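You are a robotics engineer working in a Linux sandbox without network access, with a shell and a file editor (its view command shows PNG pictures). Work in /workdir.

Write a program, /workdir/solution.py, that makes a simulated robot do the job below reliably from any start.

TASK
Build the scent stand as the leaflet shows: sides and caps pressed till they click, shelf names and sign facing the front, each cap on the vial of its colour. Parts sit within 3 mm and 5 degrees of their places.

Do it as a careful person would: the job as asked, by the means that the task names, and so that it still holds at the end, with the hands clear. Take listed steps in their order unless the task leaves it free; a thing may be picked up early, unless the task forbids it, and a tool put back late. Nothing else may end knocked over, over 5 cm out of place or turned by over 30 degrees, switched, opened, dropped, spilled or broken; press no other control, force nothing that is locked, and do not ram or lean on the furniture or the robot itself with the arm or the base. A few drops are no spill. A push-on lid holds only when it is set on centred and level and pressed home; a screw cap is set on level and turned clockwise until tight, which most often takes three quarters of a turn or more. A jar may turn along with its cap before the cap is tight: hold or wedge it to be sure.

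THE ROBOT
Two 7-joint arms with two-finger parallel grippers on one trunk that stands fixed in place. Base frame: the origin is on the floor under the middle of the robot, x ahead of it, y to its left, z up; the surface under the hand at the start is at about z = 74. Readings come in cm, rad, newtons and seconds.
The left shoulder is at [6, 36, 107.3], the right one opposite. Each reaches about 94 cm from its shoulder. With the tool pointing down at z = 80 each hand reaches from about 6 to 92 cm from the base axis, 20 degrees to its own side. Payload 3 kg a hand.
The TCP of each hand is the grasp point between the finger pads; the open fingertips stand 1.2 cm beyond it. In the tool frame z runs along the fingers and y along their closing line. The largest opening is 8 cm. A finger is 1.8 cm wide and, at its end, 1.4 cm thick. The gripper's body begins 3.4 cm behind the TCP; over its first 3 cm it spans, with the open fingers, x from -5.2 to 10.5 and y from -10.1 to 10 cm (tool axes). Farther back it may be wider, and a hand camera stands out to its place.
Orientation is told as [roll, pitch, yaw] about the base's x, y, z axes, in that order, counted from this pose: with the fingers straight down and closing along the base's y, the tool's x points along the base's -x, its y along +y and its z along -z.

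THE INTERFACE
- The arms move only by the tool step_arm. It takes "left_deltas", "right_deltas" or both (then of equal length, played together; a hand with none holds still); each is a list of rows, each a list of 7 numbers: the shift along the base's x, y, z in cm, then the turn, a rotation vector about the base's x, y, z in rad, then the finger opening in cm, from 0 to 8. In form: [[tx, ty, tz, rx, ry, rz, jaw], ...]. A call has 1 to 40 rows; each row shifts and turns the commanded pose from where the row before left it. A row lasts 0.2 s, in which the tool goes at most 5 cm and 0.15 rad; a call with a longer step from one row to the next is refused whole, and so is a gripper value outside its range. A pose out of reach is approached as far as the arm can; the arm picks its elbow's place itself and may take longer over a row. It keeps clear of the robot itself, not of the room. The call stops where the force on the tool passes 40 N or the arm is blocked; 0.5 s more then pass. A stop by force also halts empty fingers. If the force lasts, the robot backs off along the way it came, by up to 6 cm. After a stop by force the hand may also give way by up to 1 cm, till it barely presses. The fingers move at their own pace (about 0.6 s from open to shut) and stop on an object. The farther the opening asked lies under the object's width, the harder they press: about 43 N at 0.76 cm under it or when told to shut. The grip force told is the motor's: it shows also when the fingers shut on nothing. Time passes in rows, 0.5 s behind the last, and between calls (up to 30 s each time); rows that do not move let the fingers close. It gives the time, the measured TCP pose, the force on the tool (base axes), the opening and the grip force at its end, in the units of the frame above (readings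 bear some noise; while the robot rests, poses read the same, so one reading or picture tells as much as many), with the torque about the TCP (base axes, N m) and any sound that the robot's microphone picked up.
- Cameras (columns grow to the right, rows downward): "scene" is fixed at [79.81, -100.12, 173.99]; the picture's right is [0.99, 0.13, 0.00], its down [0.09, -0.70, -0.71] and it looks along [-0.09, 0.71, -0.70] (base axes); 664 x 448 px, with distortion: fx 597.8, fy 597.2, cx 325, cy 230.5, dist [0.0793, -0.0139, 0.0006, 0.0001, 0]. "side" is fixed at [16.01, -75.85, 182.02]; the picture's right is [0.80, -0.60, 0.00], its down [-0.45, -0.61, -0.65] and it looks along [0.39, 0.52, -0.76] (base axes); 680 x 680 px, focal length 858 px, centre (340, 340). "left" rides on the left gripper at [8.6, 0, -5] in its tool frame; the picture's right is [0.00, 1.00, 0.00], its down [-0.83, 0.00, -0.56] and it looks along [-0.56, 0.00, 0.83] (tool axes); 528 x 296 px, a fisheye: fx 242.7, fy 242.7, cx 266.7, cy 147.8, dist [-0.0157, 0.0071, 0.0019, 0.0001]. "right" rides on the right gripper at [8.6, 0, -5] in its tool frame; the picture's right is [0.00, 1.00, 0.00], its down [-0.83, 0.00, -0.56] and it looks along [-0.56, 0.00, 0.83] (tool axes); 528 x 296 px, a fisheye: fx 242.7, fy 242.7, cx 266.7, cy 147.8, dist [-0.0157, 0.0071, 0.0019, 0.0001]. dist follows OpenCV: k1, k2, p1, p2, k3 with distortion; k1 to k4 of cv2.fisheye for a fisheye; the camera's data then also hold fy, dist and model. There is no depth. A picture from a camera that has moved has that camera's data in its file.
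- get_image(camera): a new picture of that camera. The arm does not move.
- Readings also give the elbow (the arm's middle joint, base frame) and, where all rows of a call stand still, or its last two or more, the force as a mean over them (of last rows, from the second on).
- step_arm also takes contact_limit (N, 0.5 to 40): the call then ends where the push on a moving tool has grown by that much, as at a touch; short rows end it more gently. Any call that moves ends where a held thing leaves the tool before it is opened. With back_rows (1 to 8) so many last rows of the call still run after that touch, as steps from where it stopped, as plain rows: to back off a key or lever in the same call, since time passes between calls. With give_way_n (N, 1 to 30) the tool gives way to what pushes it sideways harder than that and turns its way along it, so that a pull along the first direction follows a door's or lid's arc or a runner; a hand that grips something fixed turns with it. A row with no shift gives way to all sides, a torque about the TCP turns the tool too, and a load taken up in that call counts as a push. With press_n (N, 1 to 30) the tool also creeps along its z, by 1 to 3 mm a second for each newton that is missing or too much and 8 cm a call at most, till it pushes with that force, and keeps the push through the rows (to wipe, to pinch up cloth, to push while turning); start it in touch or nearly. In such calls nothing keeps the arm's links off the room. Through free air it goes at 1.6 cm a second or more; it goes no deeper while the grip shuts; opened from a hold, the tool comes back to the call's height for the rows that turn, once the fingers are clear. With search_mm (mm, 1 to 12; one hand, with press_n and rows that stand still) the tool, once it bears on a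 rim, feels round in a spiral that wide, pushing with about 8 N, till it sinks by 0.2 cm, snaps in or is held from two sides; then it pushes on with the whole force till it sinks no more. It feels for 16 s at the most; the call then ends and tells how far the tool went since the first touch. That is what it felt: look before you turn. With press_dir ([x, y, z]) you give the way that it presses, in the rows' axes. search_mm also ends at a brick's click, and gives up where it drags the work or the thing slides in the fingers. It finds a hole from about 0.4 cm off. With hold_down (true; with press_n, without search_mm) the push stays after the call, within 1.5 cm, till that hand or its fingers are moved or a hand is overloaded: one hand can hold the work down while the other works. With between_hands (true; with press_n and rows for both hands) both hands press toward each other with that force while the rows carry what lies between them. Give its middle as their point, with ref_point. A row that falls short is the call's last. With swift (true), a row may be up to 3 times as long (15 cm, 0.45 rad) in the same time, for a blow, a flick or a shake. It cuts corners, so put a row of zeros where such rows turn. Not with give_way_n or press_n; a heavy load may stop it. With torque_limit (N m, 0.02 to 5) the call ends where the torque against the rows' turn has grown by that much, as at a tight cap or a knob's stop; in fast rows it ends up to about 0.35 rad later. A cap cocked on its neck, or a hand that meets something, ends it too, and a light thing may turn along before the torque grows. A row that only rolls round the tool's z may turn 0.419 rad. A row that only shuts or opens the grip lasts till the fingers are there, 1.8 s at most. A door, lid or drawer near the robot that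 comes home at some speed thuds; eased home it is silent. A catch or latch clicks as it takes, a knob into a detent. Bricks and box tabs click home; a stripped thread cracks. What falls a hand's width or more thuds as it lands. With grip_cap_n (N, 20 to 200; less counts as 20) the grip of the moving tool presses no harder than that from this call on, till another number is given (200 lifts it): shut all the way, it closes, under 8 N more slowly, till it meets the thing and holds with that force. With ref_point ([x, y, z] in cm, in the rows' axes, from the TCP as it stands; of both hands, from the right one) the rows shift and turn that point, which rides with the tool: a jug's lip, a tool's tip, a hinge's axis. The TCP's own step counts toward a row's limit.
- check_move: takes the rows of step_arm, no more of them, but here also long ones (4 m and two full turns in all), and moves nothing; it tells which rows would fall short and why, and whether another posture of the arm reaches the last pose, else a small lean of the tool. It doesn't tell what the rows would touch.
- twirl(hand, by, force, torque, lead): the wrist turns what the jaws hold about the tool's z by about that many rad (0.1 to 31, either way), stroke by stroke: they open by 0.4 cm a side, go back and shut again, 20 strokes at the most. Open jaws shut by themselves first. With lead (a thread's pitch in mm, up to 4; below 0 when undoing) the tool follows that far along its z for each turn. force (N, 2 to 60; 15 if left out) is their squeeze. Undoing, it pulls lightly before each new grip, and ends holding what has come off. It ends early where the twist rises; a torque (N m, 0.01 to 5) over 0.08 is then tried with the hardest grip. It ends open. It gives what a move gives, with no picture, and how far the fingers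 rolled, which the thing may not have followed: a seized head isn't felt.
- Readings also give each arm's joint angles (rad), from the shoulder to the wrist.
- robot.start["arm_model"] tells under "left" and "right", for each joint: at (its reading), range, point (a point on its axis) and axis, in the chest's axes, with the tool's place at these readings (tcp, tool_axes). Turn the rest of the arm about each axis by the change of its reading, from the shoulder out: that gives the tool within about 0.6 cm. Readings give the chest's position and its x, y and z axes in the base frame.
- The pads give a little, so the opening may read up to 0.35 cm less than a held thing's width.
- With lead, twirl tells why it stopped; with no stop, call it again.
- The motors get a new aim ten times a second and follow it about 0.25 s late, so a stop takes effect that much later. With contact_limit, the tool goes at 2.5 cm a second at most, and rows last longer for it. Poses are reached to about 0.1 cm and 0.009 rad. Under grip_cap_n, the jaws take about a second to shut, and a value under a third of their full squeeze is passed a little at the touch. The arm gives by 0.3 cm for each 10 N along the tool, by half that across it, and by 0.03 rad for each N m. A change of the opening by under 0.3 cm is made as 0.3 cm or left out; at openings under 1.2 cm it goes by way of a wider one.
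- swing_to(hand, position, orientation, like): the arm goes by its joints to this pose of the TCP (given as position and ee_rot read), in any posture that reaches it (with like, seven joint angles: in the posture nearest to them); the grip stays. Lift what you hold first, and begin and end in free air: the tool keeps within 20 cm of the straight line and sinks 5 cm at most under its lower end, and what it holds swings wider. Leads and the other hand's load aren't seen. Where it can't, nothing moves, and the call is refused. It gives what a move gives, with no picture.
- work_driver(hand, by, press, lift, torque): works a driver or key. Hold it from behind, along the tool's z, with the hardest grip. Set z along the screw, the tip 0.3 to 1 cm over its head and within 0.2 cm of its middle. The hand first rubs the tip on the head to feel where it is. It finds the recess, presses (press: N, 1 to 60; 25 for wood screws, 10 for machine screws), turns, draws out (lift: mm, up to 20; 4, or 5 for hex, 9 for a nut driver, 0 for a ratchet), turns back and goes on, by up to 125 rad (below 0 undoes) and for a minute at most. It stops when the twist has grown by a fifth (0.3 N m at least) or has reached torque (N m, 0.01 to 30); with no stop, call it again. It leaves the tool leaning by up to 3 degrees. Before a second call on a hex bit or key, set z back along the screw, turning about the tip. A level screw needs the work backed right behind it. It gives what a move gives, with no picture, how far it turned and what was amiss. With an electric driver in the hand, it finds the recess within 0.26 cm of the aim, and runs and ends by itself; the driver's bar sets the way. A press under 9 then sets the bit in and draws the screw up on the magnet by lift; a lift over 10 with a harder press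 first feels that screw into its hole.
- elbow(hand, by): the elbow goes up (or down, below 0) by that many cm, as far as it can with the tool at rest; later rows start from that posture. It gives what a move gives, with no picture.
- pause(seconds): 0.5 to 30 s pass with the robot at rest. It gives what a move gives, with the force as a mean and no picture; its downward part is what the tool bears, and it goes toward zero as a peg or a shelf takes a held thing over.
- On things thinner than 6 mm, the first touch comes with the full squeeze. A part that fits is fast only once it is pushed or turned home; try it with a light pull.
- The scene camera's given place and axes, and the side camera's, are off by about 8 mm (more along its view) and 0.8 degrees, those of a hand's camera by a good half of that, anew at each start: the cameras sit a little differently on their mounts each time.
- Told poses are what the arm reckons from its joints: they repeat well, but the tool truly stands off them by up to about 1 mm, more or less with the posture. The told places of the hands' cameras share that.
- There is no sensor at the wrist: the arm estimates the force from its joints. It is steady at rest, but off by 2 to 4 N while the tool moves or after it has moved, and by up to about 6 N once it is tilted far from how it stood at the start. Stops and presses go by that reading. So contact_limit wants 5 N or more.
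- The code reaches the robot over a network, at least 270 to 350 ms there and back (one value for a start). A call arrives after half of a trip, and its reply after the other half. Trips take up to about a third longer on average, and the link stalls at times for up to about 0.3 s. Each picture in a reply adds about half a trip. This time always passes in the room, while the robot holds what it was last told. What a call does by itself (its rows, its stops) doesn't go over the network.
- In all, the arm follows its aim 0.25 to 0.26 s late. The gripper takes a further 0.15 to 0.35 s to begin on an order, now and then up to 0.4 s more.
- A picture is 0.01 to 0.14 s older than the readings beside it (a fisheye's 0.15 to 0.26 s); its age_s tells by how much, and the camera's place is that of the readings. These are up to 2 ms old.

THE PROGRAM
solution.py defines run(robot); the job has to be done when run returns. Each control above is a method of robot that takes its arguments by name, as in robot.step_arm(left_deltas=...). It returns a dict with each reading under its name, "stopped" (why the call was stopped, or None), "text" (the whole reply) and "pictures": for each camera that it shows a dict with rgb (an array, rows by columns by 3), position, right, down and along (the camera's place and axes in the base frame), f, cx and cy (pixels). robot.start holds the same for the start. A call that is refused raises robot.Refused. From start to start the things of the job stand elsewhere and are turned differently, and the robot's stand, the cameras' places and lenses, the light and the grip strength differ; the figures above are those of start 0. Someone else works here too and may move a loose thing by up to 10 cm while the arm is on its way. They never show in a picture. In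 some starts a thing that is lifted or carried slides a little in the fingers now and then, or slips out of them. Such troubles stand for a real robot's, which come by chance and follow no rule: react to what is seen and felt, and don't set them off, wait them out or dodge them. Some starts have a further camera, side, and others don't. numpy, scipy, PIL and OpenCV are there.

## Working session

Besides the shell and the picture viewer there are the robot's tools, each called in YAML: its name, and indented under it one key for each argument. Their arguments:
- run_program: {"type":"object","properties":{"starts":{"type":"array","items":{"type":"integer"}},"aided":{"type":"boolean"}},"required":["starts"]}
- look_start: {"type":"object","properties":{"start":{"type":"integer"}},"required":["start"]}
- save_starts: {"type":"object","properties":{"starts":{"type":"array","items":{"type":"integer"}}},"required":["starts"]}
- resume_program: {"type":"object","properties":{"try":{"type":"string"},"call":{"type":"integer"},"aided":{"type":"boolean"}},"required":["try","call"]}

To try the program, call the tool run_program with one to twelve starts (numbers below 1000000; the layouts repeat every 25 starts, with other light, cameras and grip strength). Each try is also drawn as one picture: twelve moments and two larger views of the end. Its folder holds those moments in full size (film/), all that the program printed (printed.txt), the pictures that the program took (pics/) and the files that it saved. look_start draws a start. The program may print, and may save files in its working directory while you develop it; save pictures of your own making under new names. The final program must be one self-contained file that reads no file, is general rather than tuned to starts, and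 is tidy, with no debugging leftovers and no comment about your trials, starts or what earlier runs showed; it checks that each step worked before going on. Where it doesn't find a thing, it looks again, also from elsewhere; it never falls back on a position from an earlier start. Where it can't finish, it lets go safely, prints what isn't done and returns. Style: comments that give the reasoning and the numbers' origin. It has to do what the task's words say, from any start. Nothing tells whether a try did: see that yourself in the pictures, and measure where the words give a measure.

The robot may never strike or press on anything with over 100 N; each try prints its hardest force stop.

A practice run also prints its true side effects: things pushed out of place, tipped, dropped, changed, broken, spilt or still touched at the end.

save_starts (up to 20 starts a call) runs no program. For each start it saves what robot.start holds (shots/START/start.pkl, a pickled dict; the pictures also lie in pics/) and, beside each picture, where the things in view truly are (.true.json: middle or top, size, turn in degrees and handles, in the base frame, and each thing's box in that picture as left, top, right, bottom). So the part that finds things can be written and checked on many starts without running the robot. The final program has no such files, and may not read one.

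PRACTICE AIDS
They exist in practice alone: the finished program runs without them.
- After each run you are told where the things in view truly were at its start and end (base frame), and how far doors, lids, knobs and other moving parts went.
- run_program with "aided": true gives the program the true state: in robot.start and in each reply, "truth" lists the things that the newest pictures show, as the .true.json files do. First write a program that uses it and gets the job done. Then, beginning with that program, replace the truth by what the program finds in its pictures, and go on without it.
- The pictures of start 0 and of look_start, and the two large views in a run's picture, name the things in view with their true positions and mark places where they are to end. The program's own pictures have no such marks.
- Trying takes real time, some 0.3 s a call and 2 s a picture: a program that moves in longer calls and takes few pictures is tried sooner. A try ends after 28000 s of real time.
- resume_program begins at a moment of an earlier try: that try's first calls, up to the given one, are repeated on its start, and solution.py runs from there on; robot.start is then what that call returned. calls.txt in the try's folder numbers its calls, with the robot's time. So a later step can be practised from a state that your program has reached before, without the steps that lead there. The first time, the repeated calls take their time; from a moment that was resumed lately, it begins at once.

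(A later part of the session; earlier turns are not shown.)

```bash
cd /workdir && cat sumry.sh lg.sh; W=260 ./sumry.sh 026; for s in 63 4 7 59; do echo == $s; grep -E 'FAULT|!!|search|^ *[0-9.]+ c[0-9]+ (take|set_down|insert|seek|push_home|hand_over|put_away|clear_around|drag)' runs/026_start$s/log.txt | cut -c1-190 | head -90; done
```

```text
#!/bin/sh
for d in runs/$1_start*; do echo "== ${d#runs/} snaps $(grep -c 'heard: .*snap' $d/log.txt) thuds $(grep -c 'heard: .*thud' $d/log.txt) pushes $(grep -c ' push_home ' $d/log.txt | tr -d '\n') stagings $(grep -cE 'c[0-9]+ set_down' $d/log.txt) handovers $(grep -cE 'c[0-9]+ hand_over' $d/log.txt) $(grep -oE 'real [0-9]+ s mounted [0-9]+' $d/log.txt)"; grep -E "!!|REFUSED|Error|F passed|40 N" $d/log.txt | sed -E 's/^ *[0-9.]+ /   /; s/ +/ /g' | cut -c1-${W:-130}; done
#!/bin/sh
# lg.sh run [from-call [to-call]]: compact log
awk -v a=${2:-0} -v b=${3:-99999} '/^ *[0-9.]+ c[0-9]+/{n=substr($2,2)+0; if(n>=a&&n<=b) print}' runs/$1/log.txt | sed -E "s/^ *[0-9.]+ //; s/ +/ /g; s/'//g; s/\{contact_limit: 7.0\}/CL/; s/stopped in row [0-9]+ \([a-z]+ hand\): F changed by as much as was asked/TOUCH/; s/press_n: /P/; s/give_way_n: /gw/; s/-0\.0+([] ])/0\1/g; s/([[ ])0\.0+([] ])/\10\2/g; s/([[ \/s-])0\./\1./g; s/\{hand: [a-z]+\}/relax/" | cut -c1-${W:-170}
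== 026_start4 snaps 2 thuds 0 pushes 2 stagings 1 handovers 1 real 1910 s mounted 2
 c48 !! insert the left side slipped out of the fingers
 c98 !! insert the right side slipped out of the fingers
 c180 !! insert the brown shelf slipped out of the fingers
 c251 !! seek the brown shelf is not to be found
 c322 !! seek the brown shelf is not to be found
 c399 !! seek the brown shelf is not to be found
 c468 !! seek the brown shelf is not to be found
 c545 !! seek the brown shelf is not to be found
 c629 !! take the brown shelf is not where it was
 c661 !! take the brown shelf is not where it was
== 026_start52 snaps 2 thuds 0 pushes 1 stagings 7 handovers 1 real 1296 s mounted 3
 c101 !! set_down the left side slipped out of the fingers
 c177 !! insert the right side slipped out of the fingers
 c232 !! take the right side is not where it was
 c261 !! take the right side has slid in the fingers
 c312 !! insert the brown shelf slipped out of the fingers
 c390 !! seek the right arm fell short
 c391 REFUSED swing_to the robot refused a move (it found no way there; nothing moved)
 if self.undone[0].name==_FAULTS.get('stop'): raise SystemError('stop')
SystemError: stop
== 026_start58 snaps 2 thuds 1 pushes 2 stagings 7 handovers 1 real 1259 s mounted 3
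 c54 !! set_down the pink shelf slipped out of the fingers
 c113 !! insert the left side slipped out of the fingers
 c132 !! take the left side is not where it was
 c160 !! insert the left side does not sit in its place
 c192 !! insert the right side slipped out of the fingers
 c259 !! insert the brown shelf slipped out of the fingers
 c319 !! take the brown shelf is not where it was
 c360 !! take the brown shelf is not where it was
 if self.undone[0].name==_FAULTS.get('stop'): raise SystemError('stop')
SystemError: stop
== 026_start59 snaps 1 thuds 0 pushes 3 stagings 4 handovers 2 real 1397 s mounted 3
 c65 !! insert the left side slipped out of the fingers
 c135 !! seek the left side is not to be found
 c149 !! take the left side is not where it was
 c233 !! insert the right side slipped out of the fingers
 c292 !! insert the right side has shifted in the fingers
 c322 !! take the right side has slid in the fingers
 c361 !! take the brown shelf is not where it was
 c393 !! insert the brown shelf slipped out of the fingers
 if self.undone[0].name==_FAULTS.get('stop'): raise SystemError('stop')
SystemError: stop
== 026_start63 snaps 2 thuds 0 pushes 1 stagings 14 handovers 1 real 2138 s mounted 2
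 c59 !! set_down the pink shelf did not stay where it was left
 c104 !! insert the left side slipped out of the fingers
 c178 !! set_down the right side slipped out of the fingers
 c256 !! insert the brown shelf slipped out of the fingers
 c320 !! seek the brown shelf is not to be found
 c399 !! seek the brown shelf is not to be found
 c474 !! seek the brown shelf is not to be found
 c551 !! seek the brown shelf is not to be found
 c709 !! set_down the sign slipped out of the fingers
 c756 !! clear_around no hand can get at the brown shelf
== 026_start7 snaps 1 thuds 0 pushes 1 stagings 2 handovers 0 real 3015 s mounted 1
 c65 !! insert the left side slipped out of the fingers
 c130 !! seek the left side is not to be found
 c145 !! take the left side is not where it was
 c205 !! seek the left side is not to be found
 c220 !! take the left side is not where it was
 c298 !! insert the right side slipped out of the fingers
 c370 !! seek the right side is not to be found
 c444 !! seek the right side is not to be found
 c516 !! seek the right side is not to be found
 c590 !! seek the right side is not to be found
 c664 !! seek the right side is not to be found
 c738 !! seek the right side is not to be found
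 c812 !! seek the right side is not to be found
== 63
 119.6 c36 drag pink shelf left 0.12 h170 l-32 > h170 l-32 grip[0.0 -0.4 2.4][83 3 74]
 143.7 c44 take pink shelf left 0.36 h-10 l20 > h180 l20 grip[-0.0 -0.3 2.4][45 8 74]
 161.1 c51 set_down left 0.36 h-10 l20 > h180 l20 grip[-0.0 -0.3 2.4][45 8 74]
 179.8 c59 !! set_down the pink shelf did not stay where it was left
 222.9 c72 seek pink shelf  
 222.9 c72   search pink shelf 0.89 [44.3 7.5 74.9] up[0.0 -0.0 1.0] views [64, 67, 70, 72]
 240.2 c75 take sign right 0.80 h180 l-5 > h90 l-5 grip[0.0 0.0 3.6][52 8 74]
 264.0 c84 set_down right 0.80 h180 l-5 > h90 l-5 grip[0.0 0.0 3.6][52 8 74]
 279.1 c91 take left side left 1.00 h6 l5 > h1 l5 grip[0.0 7.8 12.4][68 9 76]
 307.4 c99 insert left 1.00 h6 l5 > h1 l5 grip[0.0 7.8 12.4][68 9 76]
 309.7 c100   FAULT left side 0.18 [59.9 35.4 90.1]
 315.3 c104 !! insert the left side slipped out of the fingers
 343.9 c115 seek left side  
 343.9 c115   search left side 0.73 [74.1 26.8 76.8] up[-1.0 -0.2 0.1] views [109, 111, 113, 115]
 343.9 c115 take left side left 1.00 h68 l8 > h20 l-17 grip[-1.0 -2.8 1.9][48 4 110]
 374.0 c122 hand_over left 1.00 h68 l8 > h20 l-17 grip[-1.0 -2.8 1.9][48 4 110]
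 397.6 c130 put_away 
 397.6 c130 set_down right 0.60 h74 l37 > h-135 l10 grip[0.2 7.8 11.8][42 -15 75]
 444.2 c148 seek left side  
 444.2 c148   search left side 0.77 [42.5 -15.0 81.9] up[-0.0 -0.0 1.0] views [140, 143, 146, 148]
 444.2 c148 take left side right 1.00 h135 l30 > h1 l30 grip[0.0 2.7 6.8][68 9 76]
 466.9 c155 insert right 1.00 h135 l30 > h1 l30 grip[0.0 2.7 6.8][68 9 76]
 489.5 c165 take right side left 0.80 h-174 l-0 > h-90 l-0 grip[0.0 7.8 12.4][42 -18 75]
 509.7 c173 set_down left 0.80 h-174 l-0 > h-90 l-0 grip[0.0 7.8 12.4][42 -18 75]
 512.2 c174   FAULT right side 0.15 [58.1 39.0 89.6]
 517.9 c178 !! set_down the right side slipped out of the fingers
 546.9 c189 seek right side  
 546.9 c189   search right side 0.73 [65.3 40.3 84.3] up[0.0 -0.5 0.9] views [183, 185, 187, 189]
 546.9 c189 take right side left 0.80 h-173 l1 > h-90 l-30 grip[0.0 -2.4 3.8][42 -18 75]
 573.0 c197 set_down left 0.80 h-173 l1 > h-90 l-30 grip[0.0 -2.4 3.8][42 -18 75]
 630.9 c216 seek right side  
 630.9 c216   search right side 0.79 [43.3 -12.9 81.9] up[-0.0 0.0 1.0] views [208, 211, 214, 216]
 630.9 c216 take right side left 0.80 h-80 l-35 > h-179 l-35 grip[0.0 2.7 6.8][69 -7 76]
 665.5 c225 insert left 0.80 h-80 l-35 > h-179 l-35 grip[0.0 2.7 6.8][69 -7 76]
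 688.2 c235 push_home right side
 710.7 c243 take brown shelf left 1.00 h-4 l-5 > h-89 l-5 grip[0.0 0.0 1.4][63 1 78]
 727.5 c251 insert left 1.00 h-4 l-5 > h-89 l-5 grip[0.0 0.0 1.4][63 1 78]
 732.5 c252   FAULT brown shelf 0.91 [62.5 3.7 86.7]
 738.4 c256 !! insert the brown shelf slipped out of the fingers
 772.7 c269 seek brown shelf  
 772.7 c269   search brown shelf 0.16 [57.7 6.1 76.4] up[0.0 -1.0 0.0] views [261, 263, 266, 269]
 804.3 c277   search brown shelf 0.19 [58.0 4.8 76.4] up[-0.0 -1.0 0.0] views [266, 269, 271, 274, 277]
 863.5 c299   search brown shelf 0.22 [98.0 -10.3 74.9] up[-0.0 0.0 1.0] views [288, 291, 293, 295, 297, 299]
 896.8 c306   search brown shelf 0.21 [97.9 -6.6 74.9] up[0.0 -0.0 1.0] views [297, 299, 302, 304, 306]
 917.8 c313   search brown shelf 0.20 [95.4 9.7 76.4] up[-0.0 -1.0 -0.0] views [297, 299, 309, 311, 313]
 942.9 c320   search brown shelf 0.21 [57.7 5.6 76.4] up[0.0 -1.0 -0.0] views [297, 299, 315, 318, 320]
 942.9 c320 !! seek the brown shelf is not to be found
 987.1 c332 seek brown shelf  
 987.1 c332   search brown shelf 0.27 [98.5 -9.2 74.9] up[0.0 0.0 1.0] views [325, 327, 330, 332]
1006.0 c338   search brown shelf 0.19 [97.1 -9.8 74.9] up[0.0 -0.0 1.0] views [330, 332, 334, 336, 338]
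1037.3 c347   search brown shelf 0.19 [97.7 5.4 74.9] up[-0.0 -0.0 1.0] views [330, 332, 341, 344, 347]
1069.8 c355   search brown shelf 0.22 [58.1 3.7 76.2] up[0.0 -1.0 0.1] views [330, 332, 350, 352, 355]
1124.6 c377   search brown shelf 0.25 [99.1 -9.8 74.9] up[0.0 0.0 1.0] views [366, 369, 371, 373, 375, 377]
1155.6 c384   search brown shelf 0.23 [98.2 -5.8 74.9] up[-0.0 0.0 1.0] views [375, 377, 380, 382, 384]
1187.1 c392   search brown shelf 0.21 [57.6 6.5 76.4] up[-0.0 -1.0 -0.0] views [375, 377, 387, 389, 392]
1209.0 c399   search brown shelf 0.17 [95.0 9.8 76.4] up[-0.0 -1.0 -0.0] views [375, 377, 395, 397, 399]
1209.0 c399 !! seek the brown shelf is not to be found
1252.3 c411 seek brown shelf  
1252.3 c411   search brown shelf 0.26 [96.3 -10.1 76.4] up[0.0 -1.0 0.0] views [404, 406, 409, 411]
1284.3 c419   search brown shelf 0.20 [97.5 -9.4 74.9] up[-0.0 -0.0 1.0] views [409, 411, 413, 416, 419]
1306.2 c425   search brown shelf 0.18 [58.4 3.8 76.4] up[0.0 -1.0 0.0] views [409, 411, 421, 423, 425]
1327.9 c432   search brown shelf 0.17 [97.4 7.5 74.9] up[0.0 0.0 1.0] views [409, 411, 428, 430, 432]
1384.5 c454   search brown shelf 0.22 [98.0 -10.4 74.9] up[-0.0 -0.0 1.0] views [443, 446, 448, 450, 452, 454]
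1416.9 c461   search brown shelf 0.21 [98.0 -5.5 74.9] up[-0.0 -0.0 1.0] views [452, 454, 457, 459, 461]
1443.8 c468   search brown shelf 0.18 [57.3 6.7 76.4] up[0.0 -1.0 0.0] views [452, 454, 463, 465, 468]
1462.0 c474   search brown shelf 0.17 [96.8 10.8 74.9] up[-0.0 0.0 1.0] views [452, 454, 470, 472, 474]
1462.0 c474 !! seek the brown shelf is not to be found
1503.5 c486 seek brown shelf  
1503.5 c486   search brown shelf 0.29 [98.7 -9.8 74.9] up[0.0 0.0 1.0] views [479, 481, 484, 486]
1522.0 c492   search brown shelf 0.20 [97.6 -6.8 74.9] up[0.0 -0.0 1.0] views [484, 486, 488, 490, 492]
1554.7 c501   search brown shelf 0.18 [97.5 5.5 74.9] up[0.0 0.0 1.0] views [484, 486, 495, 498, 501]
1585.6 c509   search brown shelf 0.18 [57.6 6.6 76.4] up[0.0 -1.0 -0.0] views [484, 486, 504, 506, 509]
1640.8 c531   search brown shelf 0.25 [58.8 4.3 78.2] up[0.2 -0.9 -0.3] views [520, 523, 525, 527, 529, 531]
1673.4 c538   search brown shelf 0.26 [58.9 3.9 78.3] up[0.2 -0.9 -0.3] views [529, 531, 533, 536, 538]
1687.9 c544   search brown shelf 0.22 [97.7 -5.6 74.9] up[-0.0 -0.0 1.0] views [529, 531, 540, 542, 544]
1707.3 c551   search brown shelf 0.19 [95.4 10.1 76.4] up[-0.0 -1.0 -0.0] views [529, 531, 547, 549, 551]
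1707.3 c551 !! seek the brown shelf is not to be found
1752.5 c563 seek brown shelf  
1752.5 c563   search brown shelf 0.28 [98.8 -9.6 74.9] up[0.0 0.0 1.0] views [556, 558, 561, 563]
1770.8 c569   search brown shelf 0.20 [97.1 -9.6 74.9] up[0.0 -0.0 1.0] views [561, 563, 565, 567, 569]
1796.4 c576   search brown shelf 0.20 [57.6 6.1 76.4] up[0.0 -1.0 -0.0] views [561, 563, 571, 573, 576]
1813.3 c582   search brown shelf 0.15 [97.7 9.1 74.9] up[-0.0 -0.0 1.0] views [561, 563, 578, 580, 582]
1867.8 c604   search brown shelf 0.24 [99.1 -9.7 74.9] up[0.0 0.0 1.0] views [593, 596, 598, 600, 602, 604]
1901.7 c611   search brown shelf 0.21 [97.8 -6.2 74.9] up[-0.0 -0.0 1.0] views [602, 604, 607, 609, 611]
1923.1 c618   search brown shelf 0.18 [95.7 10.1 76.4] up[0.0 -1.0 -0.0] views [602, 604, 614, 616, 618]
1955.2 c626   search brown shelf 0.35 [59.2 4.4 78.1] up[0.2 0.6 0.8] views [602, 604, 621, 623, 626]
1986.8 c636 take sign right 0.60 h90 l-15 > h180 l-15 grip[-3.0 0.0 3.6][52 25 74]
2010.6 c645 set_down right 0.60 h90 l-15 > h180 l-15 grip[-3.0 0.0 3.6][52 25 74]
2027.4 c653 clear_around brown shelf
2027.4 c653 take cream shelf left 1.00 h-87 l4 > h180 l4 grip[-0.0 0.1 2.2][42 -20 74]
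== 4
 120.5 c36 take left side left 1.00 h-8 l0 > h-2 l-0 grip[0.0 7.8 12.4][55 16 76]
 152.2 c43 insert left 1.00 h-8 l0 > h-2 l-0 grip[0.0 7.8 12.4][55 16 76]
 154.4 c44   FAULT left side 0.09 [67.4 40.4 88.4]
 160.1 c48 !! insert the left side slipped out of the fingers
 185.3 c59 seek left side  
 185.3 c59   search left side 0.71 [67.1 40.2 82.4] up[0.0 0.0 1.0] views [53, 55, 57, 59]
 185.3 c59 take left side left 1.00 h-9 l0 > h-2 l-0 grip[0.0 7.8 12.4][55 16 76]
 211.1 c66 insert left 1.00 h-9 l0 > h-2 l-0 grip[0.0 7.8 12.4][55 16 76]
 232.0 c76 push_home left side
 254.8 c85 take right side left 1.00 h-8 l-0 > h-2 l-0 grip[0.0 7.8 12.4][54 -1 76]
 271.2 c93 insert left 1.00 h-8 l-0 > h-2 l-0 grip[0.0 7.8 12.4][54 -1 76]
 273.5 c94   FAULT right side 0.07 [68.1 45.3 89.5]
 279.1 c98 !! insert the right side slipped out of the fingers
 308.1 c109 seek right side  
 308.1 c109   search right side 0.83 [86.7 44.1 82.7] up[-0.0 -1.0 -0.0] views [103, 105, 107, 109]
 308.1 c109 take right side left 0.04 h-93 l40 > h-140 l33 grip[-0.5 -3.0 1.9][47 4 110]
 332.1 c116 hand_over left 0.04 h-93 l40 > h-140 l33 grip[-0.5 -3.0 1.9][47 4 110]
 359.0 c124 put_away 
 359.0 c124 set_down right 1.00 h120 l78 > h135 l40 grip[0.0 8.0 12.7][35 -12 75]
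 405.9 c142 seek right side  
 405.9 c142   search right side 0.75 [35.1 -12.6 81.9] up[0.0 -0.0 1.0] views [135, 138, 140, 142]
 405.9 c142 take right side left 1.00 h-45 l-0 > h-2 l-0 grip[0.0 7.8 12.4][54 -1 76]
 437.8 c151 insert left 1.00 h-45 l-0 > h-2 l-0 grip[0.0 7.8 12.4][54 -1 76]
 458.9 c161 push_home right side
 472.9 c168 take brown shelf left 1.00 h-90 l4 > h178 l4 grip[-0.0 0.1 2.2][48 7 78]
 485.9 c175 insert left 1.00 h-90 l4 > h178 l4 grip[-0.0 0.1 2.2][48 7 78]
 491.3 c176   FAULT brown shelf 0.83 [52.9 11.8 90.6]
 497.1 c180 !! insert the brown shelf slipped out of the fingers
 532.3 c193 seek brown shelf  
 532.3 c193   search brown shelf 0.16 [41.1 15.2 76.4] up[-0.0 -1.0 0.0] views [185, 188, 190, 193]
 562.5 c201   search brown shelf 0.15 [40.8 15.1 76.4] up[0.0 -1.0 0.0] views [190, 193, 196, 199, 201]
 587.4 c207   search brown shelf 0.14 [48.2 7.8 77.4] up[0.0 0.2 1.0] views [190, 193, 203, 205, 207]
 643.5 c229   search brown shelf 0.24 [88.1 5.4 74.9] up[0.0 0.0 1.0] views [218, 221, 223, 225, 227, 229]
 685.0 c237   search brown shelf 0.24 [85.1 6.6 76.4] up[-0.0 -1.0 -0.0] views [227, 229, 231, 234, 237]
 707.7 c243   search brown shelf 0.21 [83.6 23.3 76.4] up[0.0 -1.0 -0.0] views [227, 229, 239, 241, 243]
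 739.3 c251   search brown shelf 0.22 [48.4 7.6 77.8] up[-0.0 0.4 0.9] views [227, 229, 245, 248, 251]
 739.3 c251 !! seek the brown shelf is not to be found
 786.9 c264 seek brown shelf  
 786.9 c264   search brown shelf 0.24 [87.9 4.7 74.9] up[-0.0 0.0 1.0] views [256, 259, 261, 264]
 820.5 c272   search brown shelf 0.20 [85.3 5.4 76.4] up[0.0 -1.0 -0.0] views [261, 264, 267, 270, 272]
 844.4 c278   search brown shelf 0.18 [83.8 24.1 76.4] up[0.0 -1.0 0.0] views [261, 264, 274, 276, 278]
< truncated lines 207-232 >
...ws [473, 476, 478, 481]
1588.0 c488   search brown shelf 0.12 [65.6 -50.8 74.9] up[0.0 0.0 1.0] views [478, 481, 484, 486, 488]
1611.3 c495   search brown shelf 0.20 [83.9 18.0 76.4] up[0.0 -1.0 -0.0] views [478, 481, 490, 493, 495]
1644.1 c503   search brown shelf 0.20 [84.6 13.1 76.4] up[-0.0 -1.0 -0.0] views [478, 481, 498, 501, 503]
1702.7 c525   search brown shelf 0.23 [85.2 5.3 76.4] up[0.0 -1.0 -0.0] views [514, 517, 519, 521, 523, 525]
1735.2 c531   search brown shelf 0.20 [85.0 2.5 76.4] up[-0.0 -1.0 -0.0] views [523, 525, 527, 529, 531]
1757.0 c537   search brown shelf 0.21 [83.7 22.1 76.4] up[-0.0 -1.0 -0.0] views [523, 525, 533, 535, 537]
1789.6 c545   search brown shelf 0.13 [41.6 16.0 76.4] up[-0.0 -1.0 -0.0] views [523, 525, 539, 542, 545]
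1789.6 c545 !! seek the brown shelf is not to be found
1834.4 c558 seek brown shelf  
1834.4 c558   search brown shelf 0.22 [88.8 4.6 74.9] up[0.0 0.0 1.0] views [550, 553, 555, 558]
1867.6 c566   search brown shelf 0.21 [85.2 5.4 76.4] up[0.0 -1.0 0.0] views [555, 558, 561, 564, 566]
1891.6 c572   search brown shelf 0.18 [83.6 23.7 76.4] up[-0.0 -1.0 -0.0] views [555, 558, 568, 570, 572]
1925.3 c580   search brown shelf 0.10 [41.6 13.4 76.4] up[0.0 -1.0 0.0] views [555, 558, 575, 578, 580]
1981.8 c602   search brown shelf 0.24 [84.8 9.9 76.4] up[-0.0 -1.0 0.0] views [591, 594, 596, 598, 600, 602]
2023.3 c610   search brown shelf 0.22 [85.2 5.6 76.4] up[-0.0 -1.0 0.0] views [600, 602, 605, 608, 610]
2048.6 c617   search brown shelf 0.50 [44.1 10.5 77.1] up[0.1 -0.6 -0.8] views [600, 602, 612, 615, 617]
2068.2 c625 take brown shelf left 1.00 h-52 l-9 > h-90 l-20 grip[0.3 0.0 1.8][30 2 74]
2080.4 c629 !! take the brown shelf is not where it was
2120.9 c642 seek brown shelf  
2120.9 c642   search brown shelf 0.29 [44.3 10.7 77.2] up[0.1 0.6 0.8] views [634, 637, 639, 642]
2144.4 c649   search brown shelf 0.33 [44.2 10.6 77.0] up[0.1 0.6 0.8] views [639, 642, 644, 647, 649]
2160.7 c657 take brown shelf left 1.00 h-52 l-5 > h-90 l-15 grip[0.2 0.0 1.8][30 -2 74]
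2172.9 c661 !! take the brown shelf is not where it was
== 7
 122.6 c36 take sign right 1.00 h-0 l-5 > h90 l-5 grip[0.0 0.0 3.6][38 2 74]
 149.3 c44 set_down right 1.00 h-0 l-5 > h90 l-5 grip[0.0 0.0 3.6][38 2 74]
 165.4 c52 take left side left 1.00 h2 l5 > h-5 l5 grip[0.0 7.8 12.4][62 -0 76]
 193.2 c60 insert left 1.00 h2 l5 > h-5 l5 grip[0.0 7.8 12.4][62 -0 76]
 195.2 c61   FAULT left side 0.02 [71.6 26.7 86.2]
 200.5 c65 !! insert the left side slipped out of the fingers
 230.1 c76 seek left side  
 230.1 c76   search left side 0.21 [86.6 27.3 81.9] up[-0.0 0.0 1.0] views [70, 72, 74, 76]
 258.7 c82   search left side 0.13 [85.7 23.2 81.9] up[-0.0 0.0 1.0] views [74, 76, 78, 80, 82]
 281.4 c88   search left side 0.23 [83.1 27.9 82.7] up[-0.0 -1.0 -0.0] views [74, 76, 84, 86, 88]
 341.9 c110   search left side 0.25 [63.2 -61.1 81.9] up[0.0 0.0 1.0] views [99, 102, 104, 106, 108, 110]
 392.0 c117   search left side 0.27 [62.8 -66.2 81.9] up[0.0 -0.0 1.0] views [108, 110, 113, 115, 117]
 415.7 c123   search left side 0.18 [70.1 -64.2 74.6] up[-1.0 0.0 -0.0] views [108, 110, 119, 121, 123]
 446.5 c130   search left side 0.15 [64.9 27.4 82.7] up[0.0 -1.0 -0.0] views [108, 110, 126, 128, 130]
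 446.5 c130 !! seek the left side is not to be found
 494.3 c143 seek left side  
 494.3 c143   search left side 0.70 [87.0 37.5 81.9] up[0.0 0.0 1.0] views [135, 138, 140, 143]
 494.3 c143 take left side left 0.20 h-35 l-5 > h-180 l-5 grip[-0.1 7.8 11.3][45 0 75]
 513.6 c145 !! take the left side is not where it was
 539.7 c156 seek left side  
 539.7 c156   search left side 0.32 [73.1 21.4 82.9] up[0.0 0.0 1.0] views [150, 152, 154, 156]
 566.7 c162   search left side 0.23 [73.2 21.4 83.1] up[-0.0 0.0 1.0] views [154, 156, 158, 160, 162]
 629.1 c184   search left side 0.20 [59.1 -60.5 74.6] up[1.0 0.0 0.0] views [173, 176, 178, 180, 182, 184]
 680.0 c191   search left side 0.15 [68.2 -69.1 81.9] up[0.0 -0.0 1.0] views [182, 184, 187, 189, 191]
 709.0 c198   search left side 0.14 [73.0 21.6 81.9] up[-0.1 0.0 1.0] views [182, 184, 194, 196, 198]
 740.1 c205   search left side 0.20 [63.0 -65.4 82.7] up[0.0 -1.0 -0.0] views [182, 184, 201, 203, 205]
 740.1 c205 !! seek the left side is not to be found
 787.7 c218 seek left side  
 787.7 c218   search left side 0.68 [87.0 37.6 81.9] up[-0.0 0.0 1.0] views [210, 213, 215, 218]
 787.7 c218 take left side left 0.20 h-35 l-5 > h-180 l-5 grip[-0.1 7.8 11.3][45 0 75]
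 809.4 c220 !! take the left side is not where it was
 834.7 c231 seek left side  
 834.7 c231   search left side 0.24 [74.2 20.5 81.9] up[-0.0 0.0 1.0] views [225, 227, 229, 231]
 862.9 c237   search left side 0.19 [74.0 20.7 82.0] up[0.0 -0.0 1.0] views [229, 231, 233, 235, 237]
 901.4 c245   search left side 0.44 [71.5 27.4 81.9] up[0.0 -0.0 1.0] views [229, 231, 239, 242, 245]
 901.4 c245 take left side left 0.80 h-94 l-50 > h0 l-50 grip[0.6 7.8 11.0][45 0 75]
 926.3 c252 set_down left 0.80 h-94 l-50 > h0 l-50 grip[0.6 7.8 11.0][45 0 75]
 942.1 c259 take left side right 1.00 h89 l0 > h-5 l-0 grip[0.0 7.8 12.4][62 -0 76]
 961.9 c268 insert right 1.00 h89 l0 > h-5 l-0 grip[0.0 7.8 12.4][62 -0 76]
 982.5 c278 push_home left side
 996.4 c285 take right side left 0.80 h1 l5 > h-5 l5 grip[0.0 -2.4 3.8][61 -17 76]
1013.1 c293 insert left 0.80 h1 l5 > h-5 l5 grip[0.0 -2.4 3.8][61 -17 76]
1015.6 c294   FAULT right side 0.12 [71.7 29.9 90.4]
1021.0 c298 !! insert the right side slipped out of the fingers
1048.1 c309 seek right side  
1048.1 c309   search right side 0.21 [71.6 30.9 82.4] up[0.1 0.0 1.0] views [303, 305, 307, 309]
1078.9 c315   search right side 0.20 [84.8 28.6 81.9] up[0.0 0.0 1.0] views [307, 309, 311, 313, 315]
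1108.3 c321   search right side 0.13 [74.5 33.1 81.9] up[0.0 -0.0 1.0] views [307, 309, 317, 319, 321]
1131.8 c327   search right side 0.13 [68.9 8.2 82.7] up[-0.0 -1.0 -0.0] views [307, 309, 323, 325, 327]
1193.3 c349   search right side 0.24 [63.2 -61.1 81.9] up[0.0 0.0 1.0] views [338, 341, 343, 345, 347, 349]
1245.2 c356   search right side 0.24 [62.8 -65.2 82.7] up[-0.0 -1.0 0.0] views [347, 349, 352, 354, 356]
1277.0 c363   search right side 0.15 [84.2 27.8 82.7] up[0.0 -1.0 -0.0] views [347, 349, 359, 361, 363]
1306.4 c370   search right side 0.15 [59.7 -63.6 74.6] up[1.0 0.0 -0.0] views [347, 349, 366, 368, 370]
1306.4 c370 !! seek the right side is not to be found
1353.3 c383 seek right side  
1353.3 c383   search right side 0.34 [59.3 -59.4 74.6] up[1.0 -0.0 -0.0] views [375, 378, 380, 383]
1388.9 c390   search right side 0.15 [60.3 -62.9 74.6] up[1.0 0.0 0.0] views [380, 383, 386, 388, 390]
1419.2 c397   search right side 0.19 [73.0 31.6 81.9] up[-0.0 0.0 1.0] views [380, 383, 393, 395, 397]
1445.1 c403   search right side 0.21 [72.4 30.7 83.2] up[0.0 -0.1 1.0] views [380, 383, 399, 401, 403]
1504.9 c425   search right side 0.28 [72.8 31.0 81.9] up[-0.0 0.0 1.0] views [414, 417, 419, 421, 423, 425]
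1552.3 c431   search right side 0.16 [83.9 27.3 81.9] up[-0.0 0.0 1.0] views [423, 425, 427, 429, 431]
1579.7 c438   search right side 0.16 [62.8 -65.2 82.7] up[0.0 -1.0 0.0] views [423, 425, 434, 436, 438]
1608.8 c444   search right side 0.23 [62.8 -65.7 82.7] up[0.0 -1.0 -0.0] views [423, 425, 440, 442, 444]
1608.8 c444 !! seek the right side is not to be found
1654.7 c457 seek right side  
1654.7 c457   search right side 0.33 [80.9 42.8 74.6] up[-1.0 0.0 0.0] views [449, 452, 454, 457]
1689.8 c463   search right side 0.18 [67.1 30.3 82.7] up[0.0 -1.0 0.0] views [454, 457, 459, 461, 463]
1715.0 c469   search right side 0.14 [65.8 30.6 82.7] up[0.0 -1.0 0.0] views [454, 457, 465, 467, 469]
1741.7 c475   search right side 0.25 [63.6 30.7 82.7] up[-0.0 -1.0 -0.0] views [454, 457, 471, 473, 475]
1802.1 c497   search right side 0.27 [72.3 30.7 81.9] up[-0.0 0.0 1.0] views [486, 489, 491, 493, 495, 497]
1850.5 c503   search right side 0.18 [72.3 30.6 82.1] up[-0.0 -0.1 1.0] views [495, 497, 499, 501, 503]
1881.7 c510   search right side 0.15 [62.9 -58.9 82.7] up[-0.0 -1.0 -0.0] views [495, 497, 506, 508, 510]
1907.2 c516   search right side 0.17 [62.8 -65.2 82.7] up[-0.0 -1.0 0.0] views [495, 497, 512, 514, 516]
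1907.2 c516 !! seek the right side is not to be found
1952.0 c529 seek right side  
1952.0 c529   search right side 0.40 [59.3 -59.5 74.6] up[1.0 -0.0 -0.0] views [521, 524, 526, 529]
1987.6 c536   search right side 0.15 [60.2 -62.9 74.6] up[1.0 -0.0 0.0] views [526, 529, 532, 534, 536]
2021.5 c543   search right side 0.12 [76.7 34.8 81.9] up[0.0 -0.0 1.0] views [526, 529, 539, 541, 543]
2052.3 c549   search right side 0.22 [63.3 30.5 82.7] up[-0.0 -1.0 0.0] views [526, 529, 545, 547, 549]
2110.9 c571   search right side 0.26 [72.0 30.4 82.3] up[-0.0 -0.1 1.0] views [560, 563, 565, 567, 569, 571]
2161.3 c577   search right side 0.25 [71.9 30.4 82.1] up[-0.0 -0.0 1.0] views [569, 571, 573, 575, 577]
2189.1 c584   search right side 0.14 [70.1 -64.1 74.6] up[-1.0 0.0 0.0] views [569, 571, 580, 582, 584]
2216.2 c590   search right side 0.19 [63.0 -65.7 82.7] up[0.0 -1.0 -0.0] views [569, 571, 586, 588, 590]
2216.2 c590 !! seek the right side is not to be found
2261.9 c603 seek right side  
2261.9 c603   search right side 0.42 [80.1 41.4 74.6] up[-1.0 -0.0 -0.0] views [595, 598, 600, 603]
2294.3 c609   search right side 0.17 [70.0 30.4 81.9] up[0.0 0.0 1.0] views [600, 603, 605, 607, 609]
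2324.3 c616   search right side 0.13 [68.8 -69.2 81.9] up[-0.0 0.0 1.0] views [600, 603, 612, 614, 616]
2356.3 c623   search right side 0.22 [67.5 29.9 81.9] up[-0.0 -0.0 1.0] views [600, 603, 619, 621, 623]
2413.6 c645   search right side 0.30 [72.8 31.0 81.9] up[-0.0 0.0 1.0] views [634, 637, 639, 641, 643, 645]
== 59
 116.1 c36 take pink shelf right 1.00 h-6 l20 > h180 l20 grip[-0.0 -0.3 2.4][40 2 74]
 141.6 c44 set_down right 1.00 h-6 l20 > h180 l20 grip[-0.0 -0.3 2.4][40 2 74]
 161.4 c52 take left side left 1.00 h2 l0 > h-3 l-0 grip[0.0 7.8 12.4][62 6 76]
 190.4 c60 insert left 1.00 h2 l0 > h-3 l-0 grip[0.0 7.8 12.4][62 6 76]
 192.5 c61   FAULT left side 0.11 [69.5 33.2 88.9]
 197.7 c65 !! insert the left side slipped out of the fingers
 223.4 c76 seek left side  
 223.4 c76   search left side 0.23 [82.2 34.4 82.7] up[-0.0 -1.0 -0.0] views [70, 72, 74, 76]
 251.9 c82   search left side 0.16 [71.2 40.1 82.0] up[-0.1 -0.1 1.0] views [74, 76, 78, 80, 82]
 279.9 c88   search left side 0.24 [61.1 33.5 82.7] up[0.0 -1.0 -0.0] views [74, 76, 84, 86, 88]
 307.9 c94   search left side 0.29 [79.2 33.6 81.9] up[-0.0 0.0 1.0] views [74, 76, 90, 92, 94]
 368.4 c116   search left side 0.25 [64.6 -64.8 82.7] up[-0.0 -1.0 0.0] views [105, 108, 110, 112, 114, 116]
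 416.9 c123   search left side 0.26 [66.2 -58.2 81.9] up[-0.0 0.0 1.0] views [114, 116, 119, 121, 123]
 440.0 c129   search left side 0.21 [69.6 -59.6 74.6] up[-1.0 -0.0 -0.0] views [114, 116, 125, 127, 129]
 465.9 c135   search left side 0.22 [69.9 -59.0 74.6] up[-1.0 -0.0 -0.0] views [114, 116, 131, 133, 135]
 465.9 c135 !! seek the left side is not to be found
 506.1 c146 seek left side  
 506.1 c146   search left side 0.57 [82.3 40.6 81.9] up[-0.0 0.0 1.0] views [140, 142, 144, 146]
 506.1 c146 take left side left 1.00 h-127 l-15 > h-3 l-15 grip[0.0 7.8 12.4][62 6 76]
 531.1 c149 !! take the left side is not where it was
 556.1 c160 seek left side  
 556.1 c160   search left side 0.27 [69.6 32.2 82.5] up[-0.1 0.0 1.0] views [154, 156, 158, 160]
 586.9 c166   search left side 0.24 [71.6 28.2 81.9] up[-0.0 0.0 1.0] views [158, 160, 162, 164, 166]
 626.8 c174   search left side 0.50 [68.4 33.6 81.9] up[-0.0 -0.0 1.0] views [158, 160, 168, 171, 174]
 626.8 c174 take left side left 0.67 h-180 l-15 > h177 l-15 grip[0.0 7.8 12.4][62 6 76]
 658.3 c182 insert left 0.67 h-180 l-15 > h177 l-15 grip[0.0 7.8 12.4][62 6 76]
 678.7 c192 push_home left side
 708.1 c207 push_home left side
 726.6 c220 take right side left 0.74 h2 l30 > h-3 l30 grip[0.0 2.7 6.8][61 -11 76]
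 743.4 c228 insert left 0.74 h2 l30 > h-3 l30 grip[0.0 2.7 6.8][61 -11 76]
 745.8 c229   FAULT right side 0.09 [69.9 38.5 90.1]
 751.2 c233 !! insert the right side slipped out of the fingers
 785.6 c246 seek right side  
 785.6 c246   search right side 0.81 [90.3 40.9 82.7] up[-0.0 -1.0 0.0] views [238, 241, 244, 246]
 785.6 c246 take right side left 0.28 h-79 l45 > h-140 l35 grip[-0.6 -3.0 1.9][47 4 110]
 812.1 c254 hand_over left 0.28 h-79 l45 > h-140 l35 grip[-0.6 -3.0 1.9][47 4 110]
 838.3 c262 put_away 
 838.3 c262 set_down right 0.96 h120 l78 > h-135 l40 grip[-0.0 8.0 12.6][35 -20 75]
 887.1 c281 seek right side  
 887.1 c281   search right side 0.76 [35.1 -20.0 81.9] up[-0.0 -0.0 1.0] views [273, 276, 279, 281]
 887.1 c281 take right side left 0.60 h-135 l-30 > h177 l-30 grip[0.0 2.7 6.8][61 -11 76]
 919.2 c290 insert left 0.60 h-135 l-30 > h177 l-30 grip[0.0 2.7 6.8][61 -11 76]
 923.2 c292 !! insert the right side has shifted in the fingers
 926.3 c293 put_away 
 926.3 c293 set_down left 0.80 h177 l-30 > h-90 l-30 grip[-0.0 2.6 7.5][32 -8 75]
 964.7 c311 take right side right 1.00 h90 l-5 > h-3 l-5 grip[0.0 7.8 12.4][61 -11 76]
 985.4 c322 !! take the right side has slid in the fingers
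1021.3 c334 seek right side  
1021.3 c334   search right side 0.72 [32.3 -7.5 81.9] up[-0.0 -0.0 1.0] views [327, 329, 331, 334]
1021.3 c334 take right side left 0.87 h-90 l-5 > h177 l-5 grip[0.0 7.8 12.4][61 -11 76]
1042.7 c341 insert left 0.87 h-90 l-5 > h177 l-5 grip[0.0 7.8 12.4][61 -11 76]
1065.7 c352 push_home right side
1083.8 c359 take brown shelf left 1.00 h11 l-5 > h-94 l-5 grip[0.0 0.0 1.4][56 -2 78]
1086.9 c361 !! take the brown shelf is not where it was
1127.4 c374 seek brown shelf  
1127.4 c374   search brown shelf 0.77 [59.2 21.6 74.9] up[-0.0 -0.0 1.0] views [366, 369, 372, 374]
1147.5 c379 take brown shelf left 1.00 h11 l-5 > h-94 l-5 grip[0.0 0.0 1.4][56 -2 78]
1167.7 c388 insert left 1.00 h11 l-5 > h-94 l-5 grip[0.0 0.0 1.4][56 -2 78]
1172.9 c389   FAULT brown shelf 0.87 [56.1 0.9 88.0]
1178.5 c393 !! insert the brown shelf slipped out of the fingers
1213.4 c405 seek brown shelf  
1213.4 c405   search brown shelf 0.38 [48.4 0.1 76.6] up[0.1 -0.4 0.9] views [398, 400, 402, 405]
1242.9 c413   search brown shelf 0.46 [48.8 0.0 77.2] up[0.1 -0.4 0.9] views [402, 405, 408, 410, 413]
1251.9 c415 take brown shelf right 0.60 h122 l-18 > h78 l57 grip[-3.7 0.0 -0.2][50 -1 115]
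1273.1 c424 hand_over right 0.60 h122 l-18 > h78 l57 grip[-3.7 0.0 -0.2][50 -1 115]
1299.0 c432 put_away 
1299.0 c432 set_down left 1.00 h-102 l60 > h-90 l0 grip[-0.0 0.0 1.8][30 -18 74]
1350.9 c450 seek brown shelf  
1350.9 c450   search brown shelf 0.85 [29.9 -17.5 74.9] up[-0.0 0.0 1.0] views [443, 445, 447, 450]
1361.7 c452 take brown shelf left 1.00 h-179 l-0 > h-3 l0 grip[0.0 0.0 2.2][56 -2 78]
1374.5 c460 insert left 1.00 h-179 l-0 > h-3 l0 grip[0.0 0.0 2.2][56 -2 78]
    if self.undone[0].name==_FAULTS.get('stop'): raise SystemError('stop')
```

```bash
cd /workdir && cat src/35_finder.py
```

```text
# ---------------------------------------------------------------------------
# Finding the parts
# ---------------------------------------------------------------------------

class Room:
    """What the pictures show besides the kit: where the table is, and what else stands on it."""

    HEIGHTS = np.arange(1.5, 21, 1.5)  # above the table; higher up the gripper is clear of all

    def __init__(self, views):
        self.grid = plane(AREA, TABLE, 1)
        votes = np.array([self.votes(view, view.plain, self.grid) for view in views]).sum(axis=0)
        patches, _ = ndimage.label(ndimage.binary_opening(votes[0] > 0.55 * votes[1], np.ones((3, 3))))
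        largest = patches == np.argmax(np.bincount(patches.ravel())[1:]) + 1
        table = np.zeros(largest.shape, np.uint8)
        cv2.fillConvexPoly(table, cv2.convexHull(np.argwhere(largest)[:, ::-1].astype(np.int32)), 1)
        table = np.maximum.accumulate(table, axis=0)  # things hide its back, which is out of reach
        self.inland = ndimage.distance_transform_edt(np.pad(table, ((1, 0), (0, 0))))[1:]
        self.cells = self.grid[self.inland > 5][:, None] + self.HEIGHTS[:, None] * UP
        self.counts = np.zeros((2, *self.cells.shape[:2]), int)
        self.clutter = self.grid[..., 2].copy()  # height of what is not of the kit

    @staticmethod
    def votes(view, mask, points):
        pixels = view.project(points)
        seen = view.at(view.usable, pixels) > 0
        return np.array([seen & (view.at(mask, pixels) > 0), seen])

    def over_table(self, points, margin=2):
        cells = np.clip(np.round(points[..., :2] - AREA[0]).astype(int), 0, np.array(self.inland.shape) - 1)
        return self.inland[cells[..., 0], cells[..., 1]] > margin

    def table_in(self, view):
        """The pixels that look toward the table; beyond its edge are the dark floor and the robot."""
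        mask = np.zeros_like(view.usable)
        view.paint(mask, self.grid[self.inland > 1], 1)
        return mask & view.usable

    def carve(self, views, things):
        """Space is empty where the bare table or a part of the kit is seen through it."""
        for view in views:
            kit = cv2.dilate(view.covered(things), np.ones((7, 7)))
            clear = cv2.morphologyEx(kit | view.plain, cv2.MORPH_CLOSE, np.ones((3, 3)))
            self.counts += self.votes(view, cv2.erode(clear, np.ones((5, 5))), self.cells)
        clear, seen = self.counts
        filled = (seen > 0) & (clear < np.minimum(2, 0.5 * seen))
        filled = np.minimum.accumulate(filled, axis=1)  # nothing floats
        self.clutter[self.inland > 5] = TABLE + (filled * self.HEIGHTS).max(axis=1)


ON_TABLE = (1.0, 1.0, 0.005, 0.0005, 0.0005, 0.1)  # slack of a thing that rests flat
ANY_WAY = (1.0, 1.0, 1.0, 0.2, 0.2, 0.2)


class Tint:
    """For each cell of a space, how much it has a shape's colour in the views.

    Every point inside a solid has its colour from wherever it is seen, and points around it do not.
    """

    STEP = 0.5
    TRIALS = 24000  # enough that several land within 25 degrees of any pose
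    CLIMBERS, ROUNDS, GUESSES = 300, 14, 10

    def __init__(self, shape, views, room, others, area, heights):
        self.shape, self.random = shape, np.random.default_rng(0)
        levels = np.arange(min(heights), max(heights), self.STEP) + self.STEP / 2
        self.grid = np.stack([plane(area, z, self.STEP) for z in levels], axis=2)
        alike = [other for other in others if other.shape.tone == shape.tone]
        total, seen = 0, 0.5
        for view in views:
            image = np.max([view.likeness(tone) * (1 if tone == shape.tone else 0.5) for tone in set(shape.tones)], axis=0)
            pixels = view.project(self.grid)
            usable = view.at(room.table_in(view) > view.covered(alike), pixels)
            total, seen = total + usable * view.at(image, pixels), seen + usable
        self.values = total / seen * room.over_table(self.grid)
        probes = self.random.uniform(shape.low - 2, shape.high + 2, (20000, 3))
        distances, count = shape.distance(probes), int(40 + 6 * shape.radius)
        self.inside, self.around = probes[distances < 0][:count], probes[(distances > 0.5) & (distances < 1.8)][:count]

    def match(self, poses):
        inside, around = (ndimage.map_coordinates(self.values, ((carried(poses, points) - self.grid[0, 0, 0]) / self.STEP).T,
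                                                  order=1, mode='grid-constant').mean(axis=0) for points in (self.inside, self.around))
        return inside - 0.8 * around

    def shaken(self, poses, shift, swing, freedom):
        """The poses, each moved at random about the shape's middle, in the ways that `freedom` allows."""
        steps = self.random.normal(size=(len(poses), 6)) * np.repeat([shift, swing], 3) * freedom
        middles = poses[:, :3, :3] @ self.shape.middle + poses[:, :3, 3]
        poses = poses.copy()
        poses[:, :3, :3] = Rotation.from_rotvec(steps[:, 3:]).as_matrix() @ poses[:, :3, :3]
        poses[:, :3, 3] = middles + steps[:, :3] - poses[:, :3, :3] @ self.shape.middle
        return poses

    def trials(self, rest, freedom):
        """Random poses that each have a point of the shape on a tinted cell."""
        poses = self.shaken(np.tile(rest, (self.TRIALS, 1, 1)), 0, 10, freedom)
        weights = self.values.ravel() ** 4 + 1e-12
        cells = self.random.choice(self.grid.reshape(-1, 3), self.TRIALS, p=weights / weights.sum())
        anchors = np.einsum('nij,nj->ni', poses[:, :3, :3], self.random.choice(self.inside, self.TRIALS))
        poses[:, :3, 3] += (cells - anchors - poses[:, :3, 3]) * freedom[:3]
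        return poses

    def guesses(self, rest):
        """The best few distinct poses: moved level from `rest`, or if that is None, lying in any way.

        The best trials climb by ever smaller random steps.  Each neighbourhood has only so many climbers and
        guesses, so that one large patch of colour, like the white leaflet, does not take all places.
        """
        freedom, share = (np.ones(6), 5) if rest is None else (np.array([1, 1, 0, 0, 0, 1]), 2)
        poses = self.trials(pose() if rest is None else rest, freedom)
        poses = poses[np.argsort(-self.match(poses))]
        _, squares = np.unique(carried(poses, [self.shape.middle])[:, 0, :2] // (2 + self.shape.radius / 2),
                               axis=0, return_inverse=True)
        chosen = np.concatenate([np.flatnonzero(squares == square)[:6 * share] for square in np.unique(squares)])
        poses = poses[np.sort(chosen)[:self.CLIMBERS]]
        for size in np.geomspace(1, 0.12, self.ROUNDS):
            shift = size * min(1.2, 0.3 * self.shape.radius)
            brood = np.array([poses] + [self.shaken(poses, shift, 0.25 * size, freedom) for _ in range(10)])
            matches = self.match(brood.reshape(-1, 4, 4)).reshape(len(brood), -1)
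            poses, matches = brood[matches.argmax(axis=0), np.arange(len(poses))], matches.max(axis=0)
        kept = []
        for guess in poses[np.argsort(-matches)][:np.sum(matches > max(0.05, 0.3 * matches.max()))]:
            gaps = [self.shape.distance(apply(inverse(other) @ guess, self.inside)) for other in kept]
            if (len(kept) < self.GUESSES and sum(gap.min() < 0 for gap in gaps) < share
                    and all(gap.max() > 0.06 * self.shape.radius + 0.3 for gap in gaps)):
                kept.append(guess)
        return kept


def colour_match(thing, views, things):
    """The share of a thing's visible skin that has its colour."""
    shape = thing.shape
    coloured = shape.tones == shape.tone
    points, normals = apply(thing.pose, shape.skin[coloured]), shape.normals[coloured] @ thing.pose[:3, :3].T
    total, weights = 0, 1e-6
    for view in views:
        toward = view.camera[:3, 3] - points
        facing = (unit(toward) * normals).sum(axis=1)
        shown = facing > 0.3
        shown[shown] = view.shows(points[shown], things)
        # Each point counts by its size in the picture; tops count most, as they have the best light.
        weight = facing / (toward ** 2).sum(axis=1) * (1 + 3 * np.maximum(normals[:, 2], 0))
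        total += weight[shown] @ view.at(view.likeness(shape.tone), view.project(points[shown]))
        weights += weight[shown].sum()
    return total / weights


def shown_share(thing, views, things):
    """The largest share of a thing's skin that one of the views shows; a free view shows about half."""
    skin = apply(thing.pose, thing.shape.skin + 0.05 * thing.shape.normals)
    return max(view.shows(skin, things).mean() for view in views)


def neighbours(thing, others):
    return [other for other in others
            if np.linalg.norm(other.middle - thing.middle) < other.shape.radius + thing.shape.radius + 1]


def core_of(thing):
    """Points a little under a thing's skin: they are inside it even if its fit is off."""
    return apply(thing.pose, thing.shape.skin - 0.35 * thing.shape.normals)


# The shapes have no holes, so these reach some way into each other.
MATES = ({'side', 'rack'}, {'side', 'board'}, {'side', 'shelf'}, {'side', 'sign'}, {'shelf', 'vial'}, {'vial', 'cap'})


def overlap(thing, others):
    """Whether a thing lies inside the table or one of the others."""
    for other in neighbours(thing, others):
        inside = other.shape.distance(apply(inverse(other.pose), core_of(thing))) < -0.2
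        if inside.mean() > (0.45 if {thing.kind, other.kind} in MATES else 0.08):
            return True
    return apply(thing.pose, thing.shape.skin)[:, 2].min() < TABLE - 0.4


def beneath(thing, other):
    """Whether some of a thing lies inside another or under it, so that it could not be lifted alone."""
    columns = core_of(thing)[:, None] + np.arange(0, 20, 0.8)[:, None] * UP  # steps finer than the thinnest part
    return other.shape.distance(apply(inverse(other.pose), columns)).min() < -0.1


def steady(thing, others):
    """Whether a thing's middle lies over the points where it touches the table or the others."""
    skin = apply(thing.pose, thing.shape.skin)
    borne = skin[:, 2] < TABLE + 0.45
    for other in neighbours(thing, others):
        borne |= other.shape.distance(apply(inverse(other.pose), skin)) < 0.5
    footprint = np.float32(skin[borne, :2])
    return borne.any() and cv2.pointPolygonTest(cv2.convexHull(footprint), tuple(skin.mean(axis=0)[:2]), True) > -0.3


def flips(thing, axes='xyz'):
    """A thing's pose, and that pose turned over about each of its own axes: the outline hardly changes."""
    middle = pose(thing.shape.skin.mean(axis=0))
    axes = [] if thing.kind == 'side' else set(axes) & set('x' if thing.round else 'xyz')
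    return [thing.pose] + [thing.pose @ middle @ pose(axes=about(axis, 180)) @ inverse(middle) for axis in sorted(axes)]


def quality(thing, views, others, slack, reaches=(8, 5, 3)):
    """Fit a thing to the views, and tell how well its edges and colour bear its pose out, from 0 to 1."""
    body, things = Body([thing], slack), others + [thing]
    fit(views, [body], things, reaches)
    if overlap(thing, others):
        return 0
    return body.support * body.samples / (body.samples + 8) * np.sqrt(colour_match(thing, views, things))


def search(thing, views, room, others, area, rest):
    """Where a thing may be, if it stands as in `rest` but for a level move: pairs of a quality and a pose."""
    tint = Tint(thing.shape, views, room, others, area, apply(rest, thing.shape.skin)[:, 2])
    trials = [thing.at(guess) for guess in tint.guesses(rest)]
    return [(quality(trial, views, others, ON_TABLE), trial.pose) for trial in trials]


def search_fallen(thing, views, room, others, area, hints):
    """The same for a thing that may lie in any way.  The poses in `hints` are tried too."""
    turns = [np.eye(3), about('x', -90)] + [about('y', 90), about('y', -90)] * (thing.kind == 'side')
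    finds = [find for axes in turns for find in search(thing, views, room, others, area, resting(thing.shape, axes))]
    guesses = Tint(thing.shape, views, room, others, area, (TABLE, TABLE + 20)).guesses(None) + hints
    for trial in map(thing.at, guesses):
        # Six unknowns fit anything a little better than three.  What looks unsteady may lean on something unknown.
        finds.append((quality(trial, views, others, ANY_WAY) * (0.9 if steady(trial, others) else 0.45), trial.pose))
    if thing.kind == 'vial':  # its colour alone hardly tells its ends apart
        for trial in [thing.at(flips(thing.at(find[1]))[1]) for find in sorted(finds, key=lambda find: -find[0])[:2] if find[0]]:
            finds.append((0.9 * quality(trial, views, others, ANY_WAY) * steady(trial, others), trial.pose))
    return finds


def mark_evidence(thing, views, things):
    """Above 0 if a thing's mark is where its pose puts it, below 0 if that face is blank; a good view counts 1."""
    normal, ink, blank, colour = thing.shape.mark
    evidence = 0
    for view in views:
        toward = view.camera[:3, 3] - apply(thing.pose, ink.mean(axis=0))
        sharpness = unit(toward) @ thing.pose[:3, :3] @ normal * view.focal[0] / np.linalg.norm(toward)  # px/cm
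        patches = [apply(thing.pose, points) for points in (ink, blank)]
        shown = [view.shows(points, things) for points in patches]
        if sharpness > 2 and min(part.mean() for part in shown) > 0.6:
            image = cv2.blur(view.logs @ np.float32(colour), (2, 2))
            inked, plain = (np.median(view.at(image, view.project(points[part]))) for points, part in zip(patches, shown))
            # A blank face gives up to 0.1, a mark from 0.27 on.
            evidence += np.clip((inked - plain - 0.18) / 0.12, -1, 1) * min(sharpness / 4.5, 1.3) ** 2
    return evidence


HELD_SLACK = (0.04, 0.03, 0.5, 0.01, 0.03, 0.015)  # flat pads let a thing slide down, and swing about the closing line


def held_pose(thing, view, others):
    """Where a thing truly is in the fingers that see it, and the share of its edges that bear this out.

    It may have slid between the pads, so the fit starts from many such slides.  The pose that it had
    is preferred a little, and kept unless the fit moves the thing by more than its own error.
    """
    trials = []
    level = unit(np.cross(view.tool[:3, 1], UP - 0.01 * view.tool[:3, 2]))
    frame = pose(view.tool[:3, 3], np.c_[level, view.tool[:3, 1], np.cross(level, view.tool[:3, 1])])
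    swings = (0,) if thing.kind == 'cap' else (0, -0.1, 0.1, -0.2, 0.2)  # a cap is held by its middle
    for drop, swing in itertools.product((0, 0.4, 0.8, 1.2, 1.8), swings):
        trial = thing.at(frame @ twist([0, 0, -drop, 0, swing, 0]) @ inverse(frame) @ thing.pose)
        body = Body([trial], HELD_SLACK, frame)
        fit([view], [body], others + [trial], (9, 5, 3))
        gone = np.linalg.norm(apply(trial.pose, thing.shape.skin) - apply(thing.pose, thing.shape.skin), axis=1).mean()
        merit = (body.support + body.weakest) / 2 * body.samples / (body.samples + 5) - 0.25 * np.sqrt(gone)
        trials.append((merit, (trial.pose if gone > 0.3 else thing.pose, body.support)))
    return best_of(trials)[1]
```

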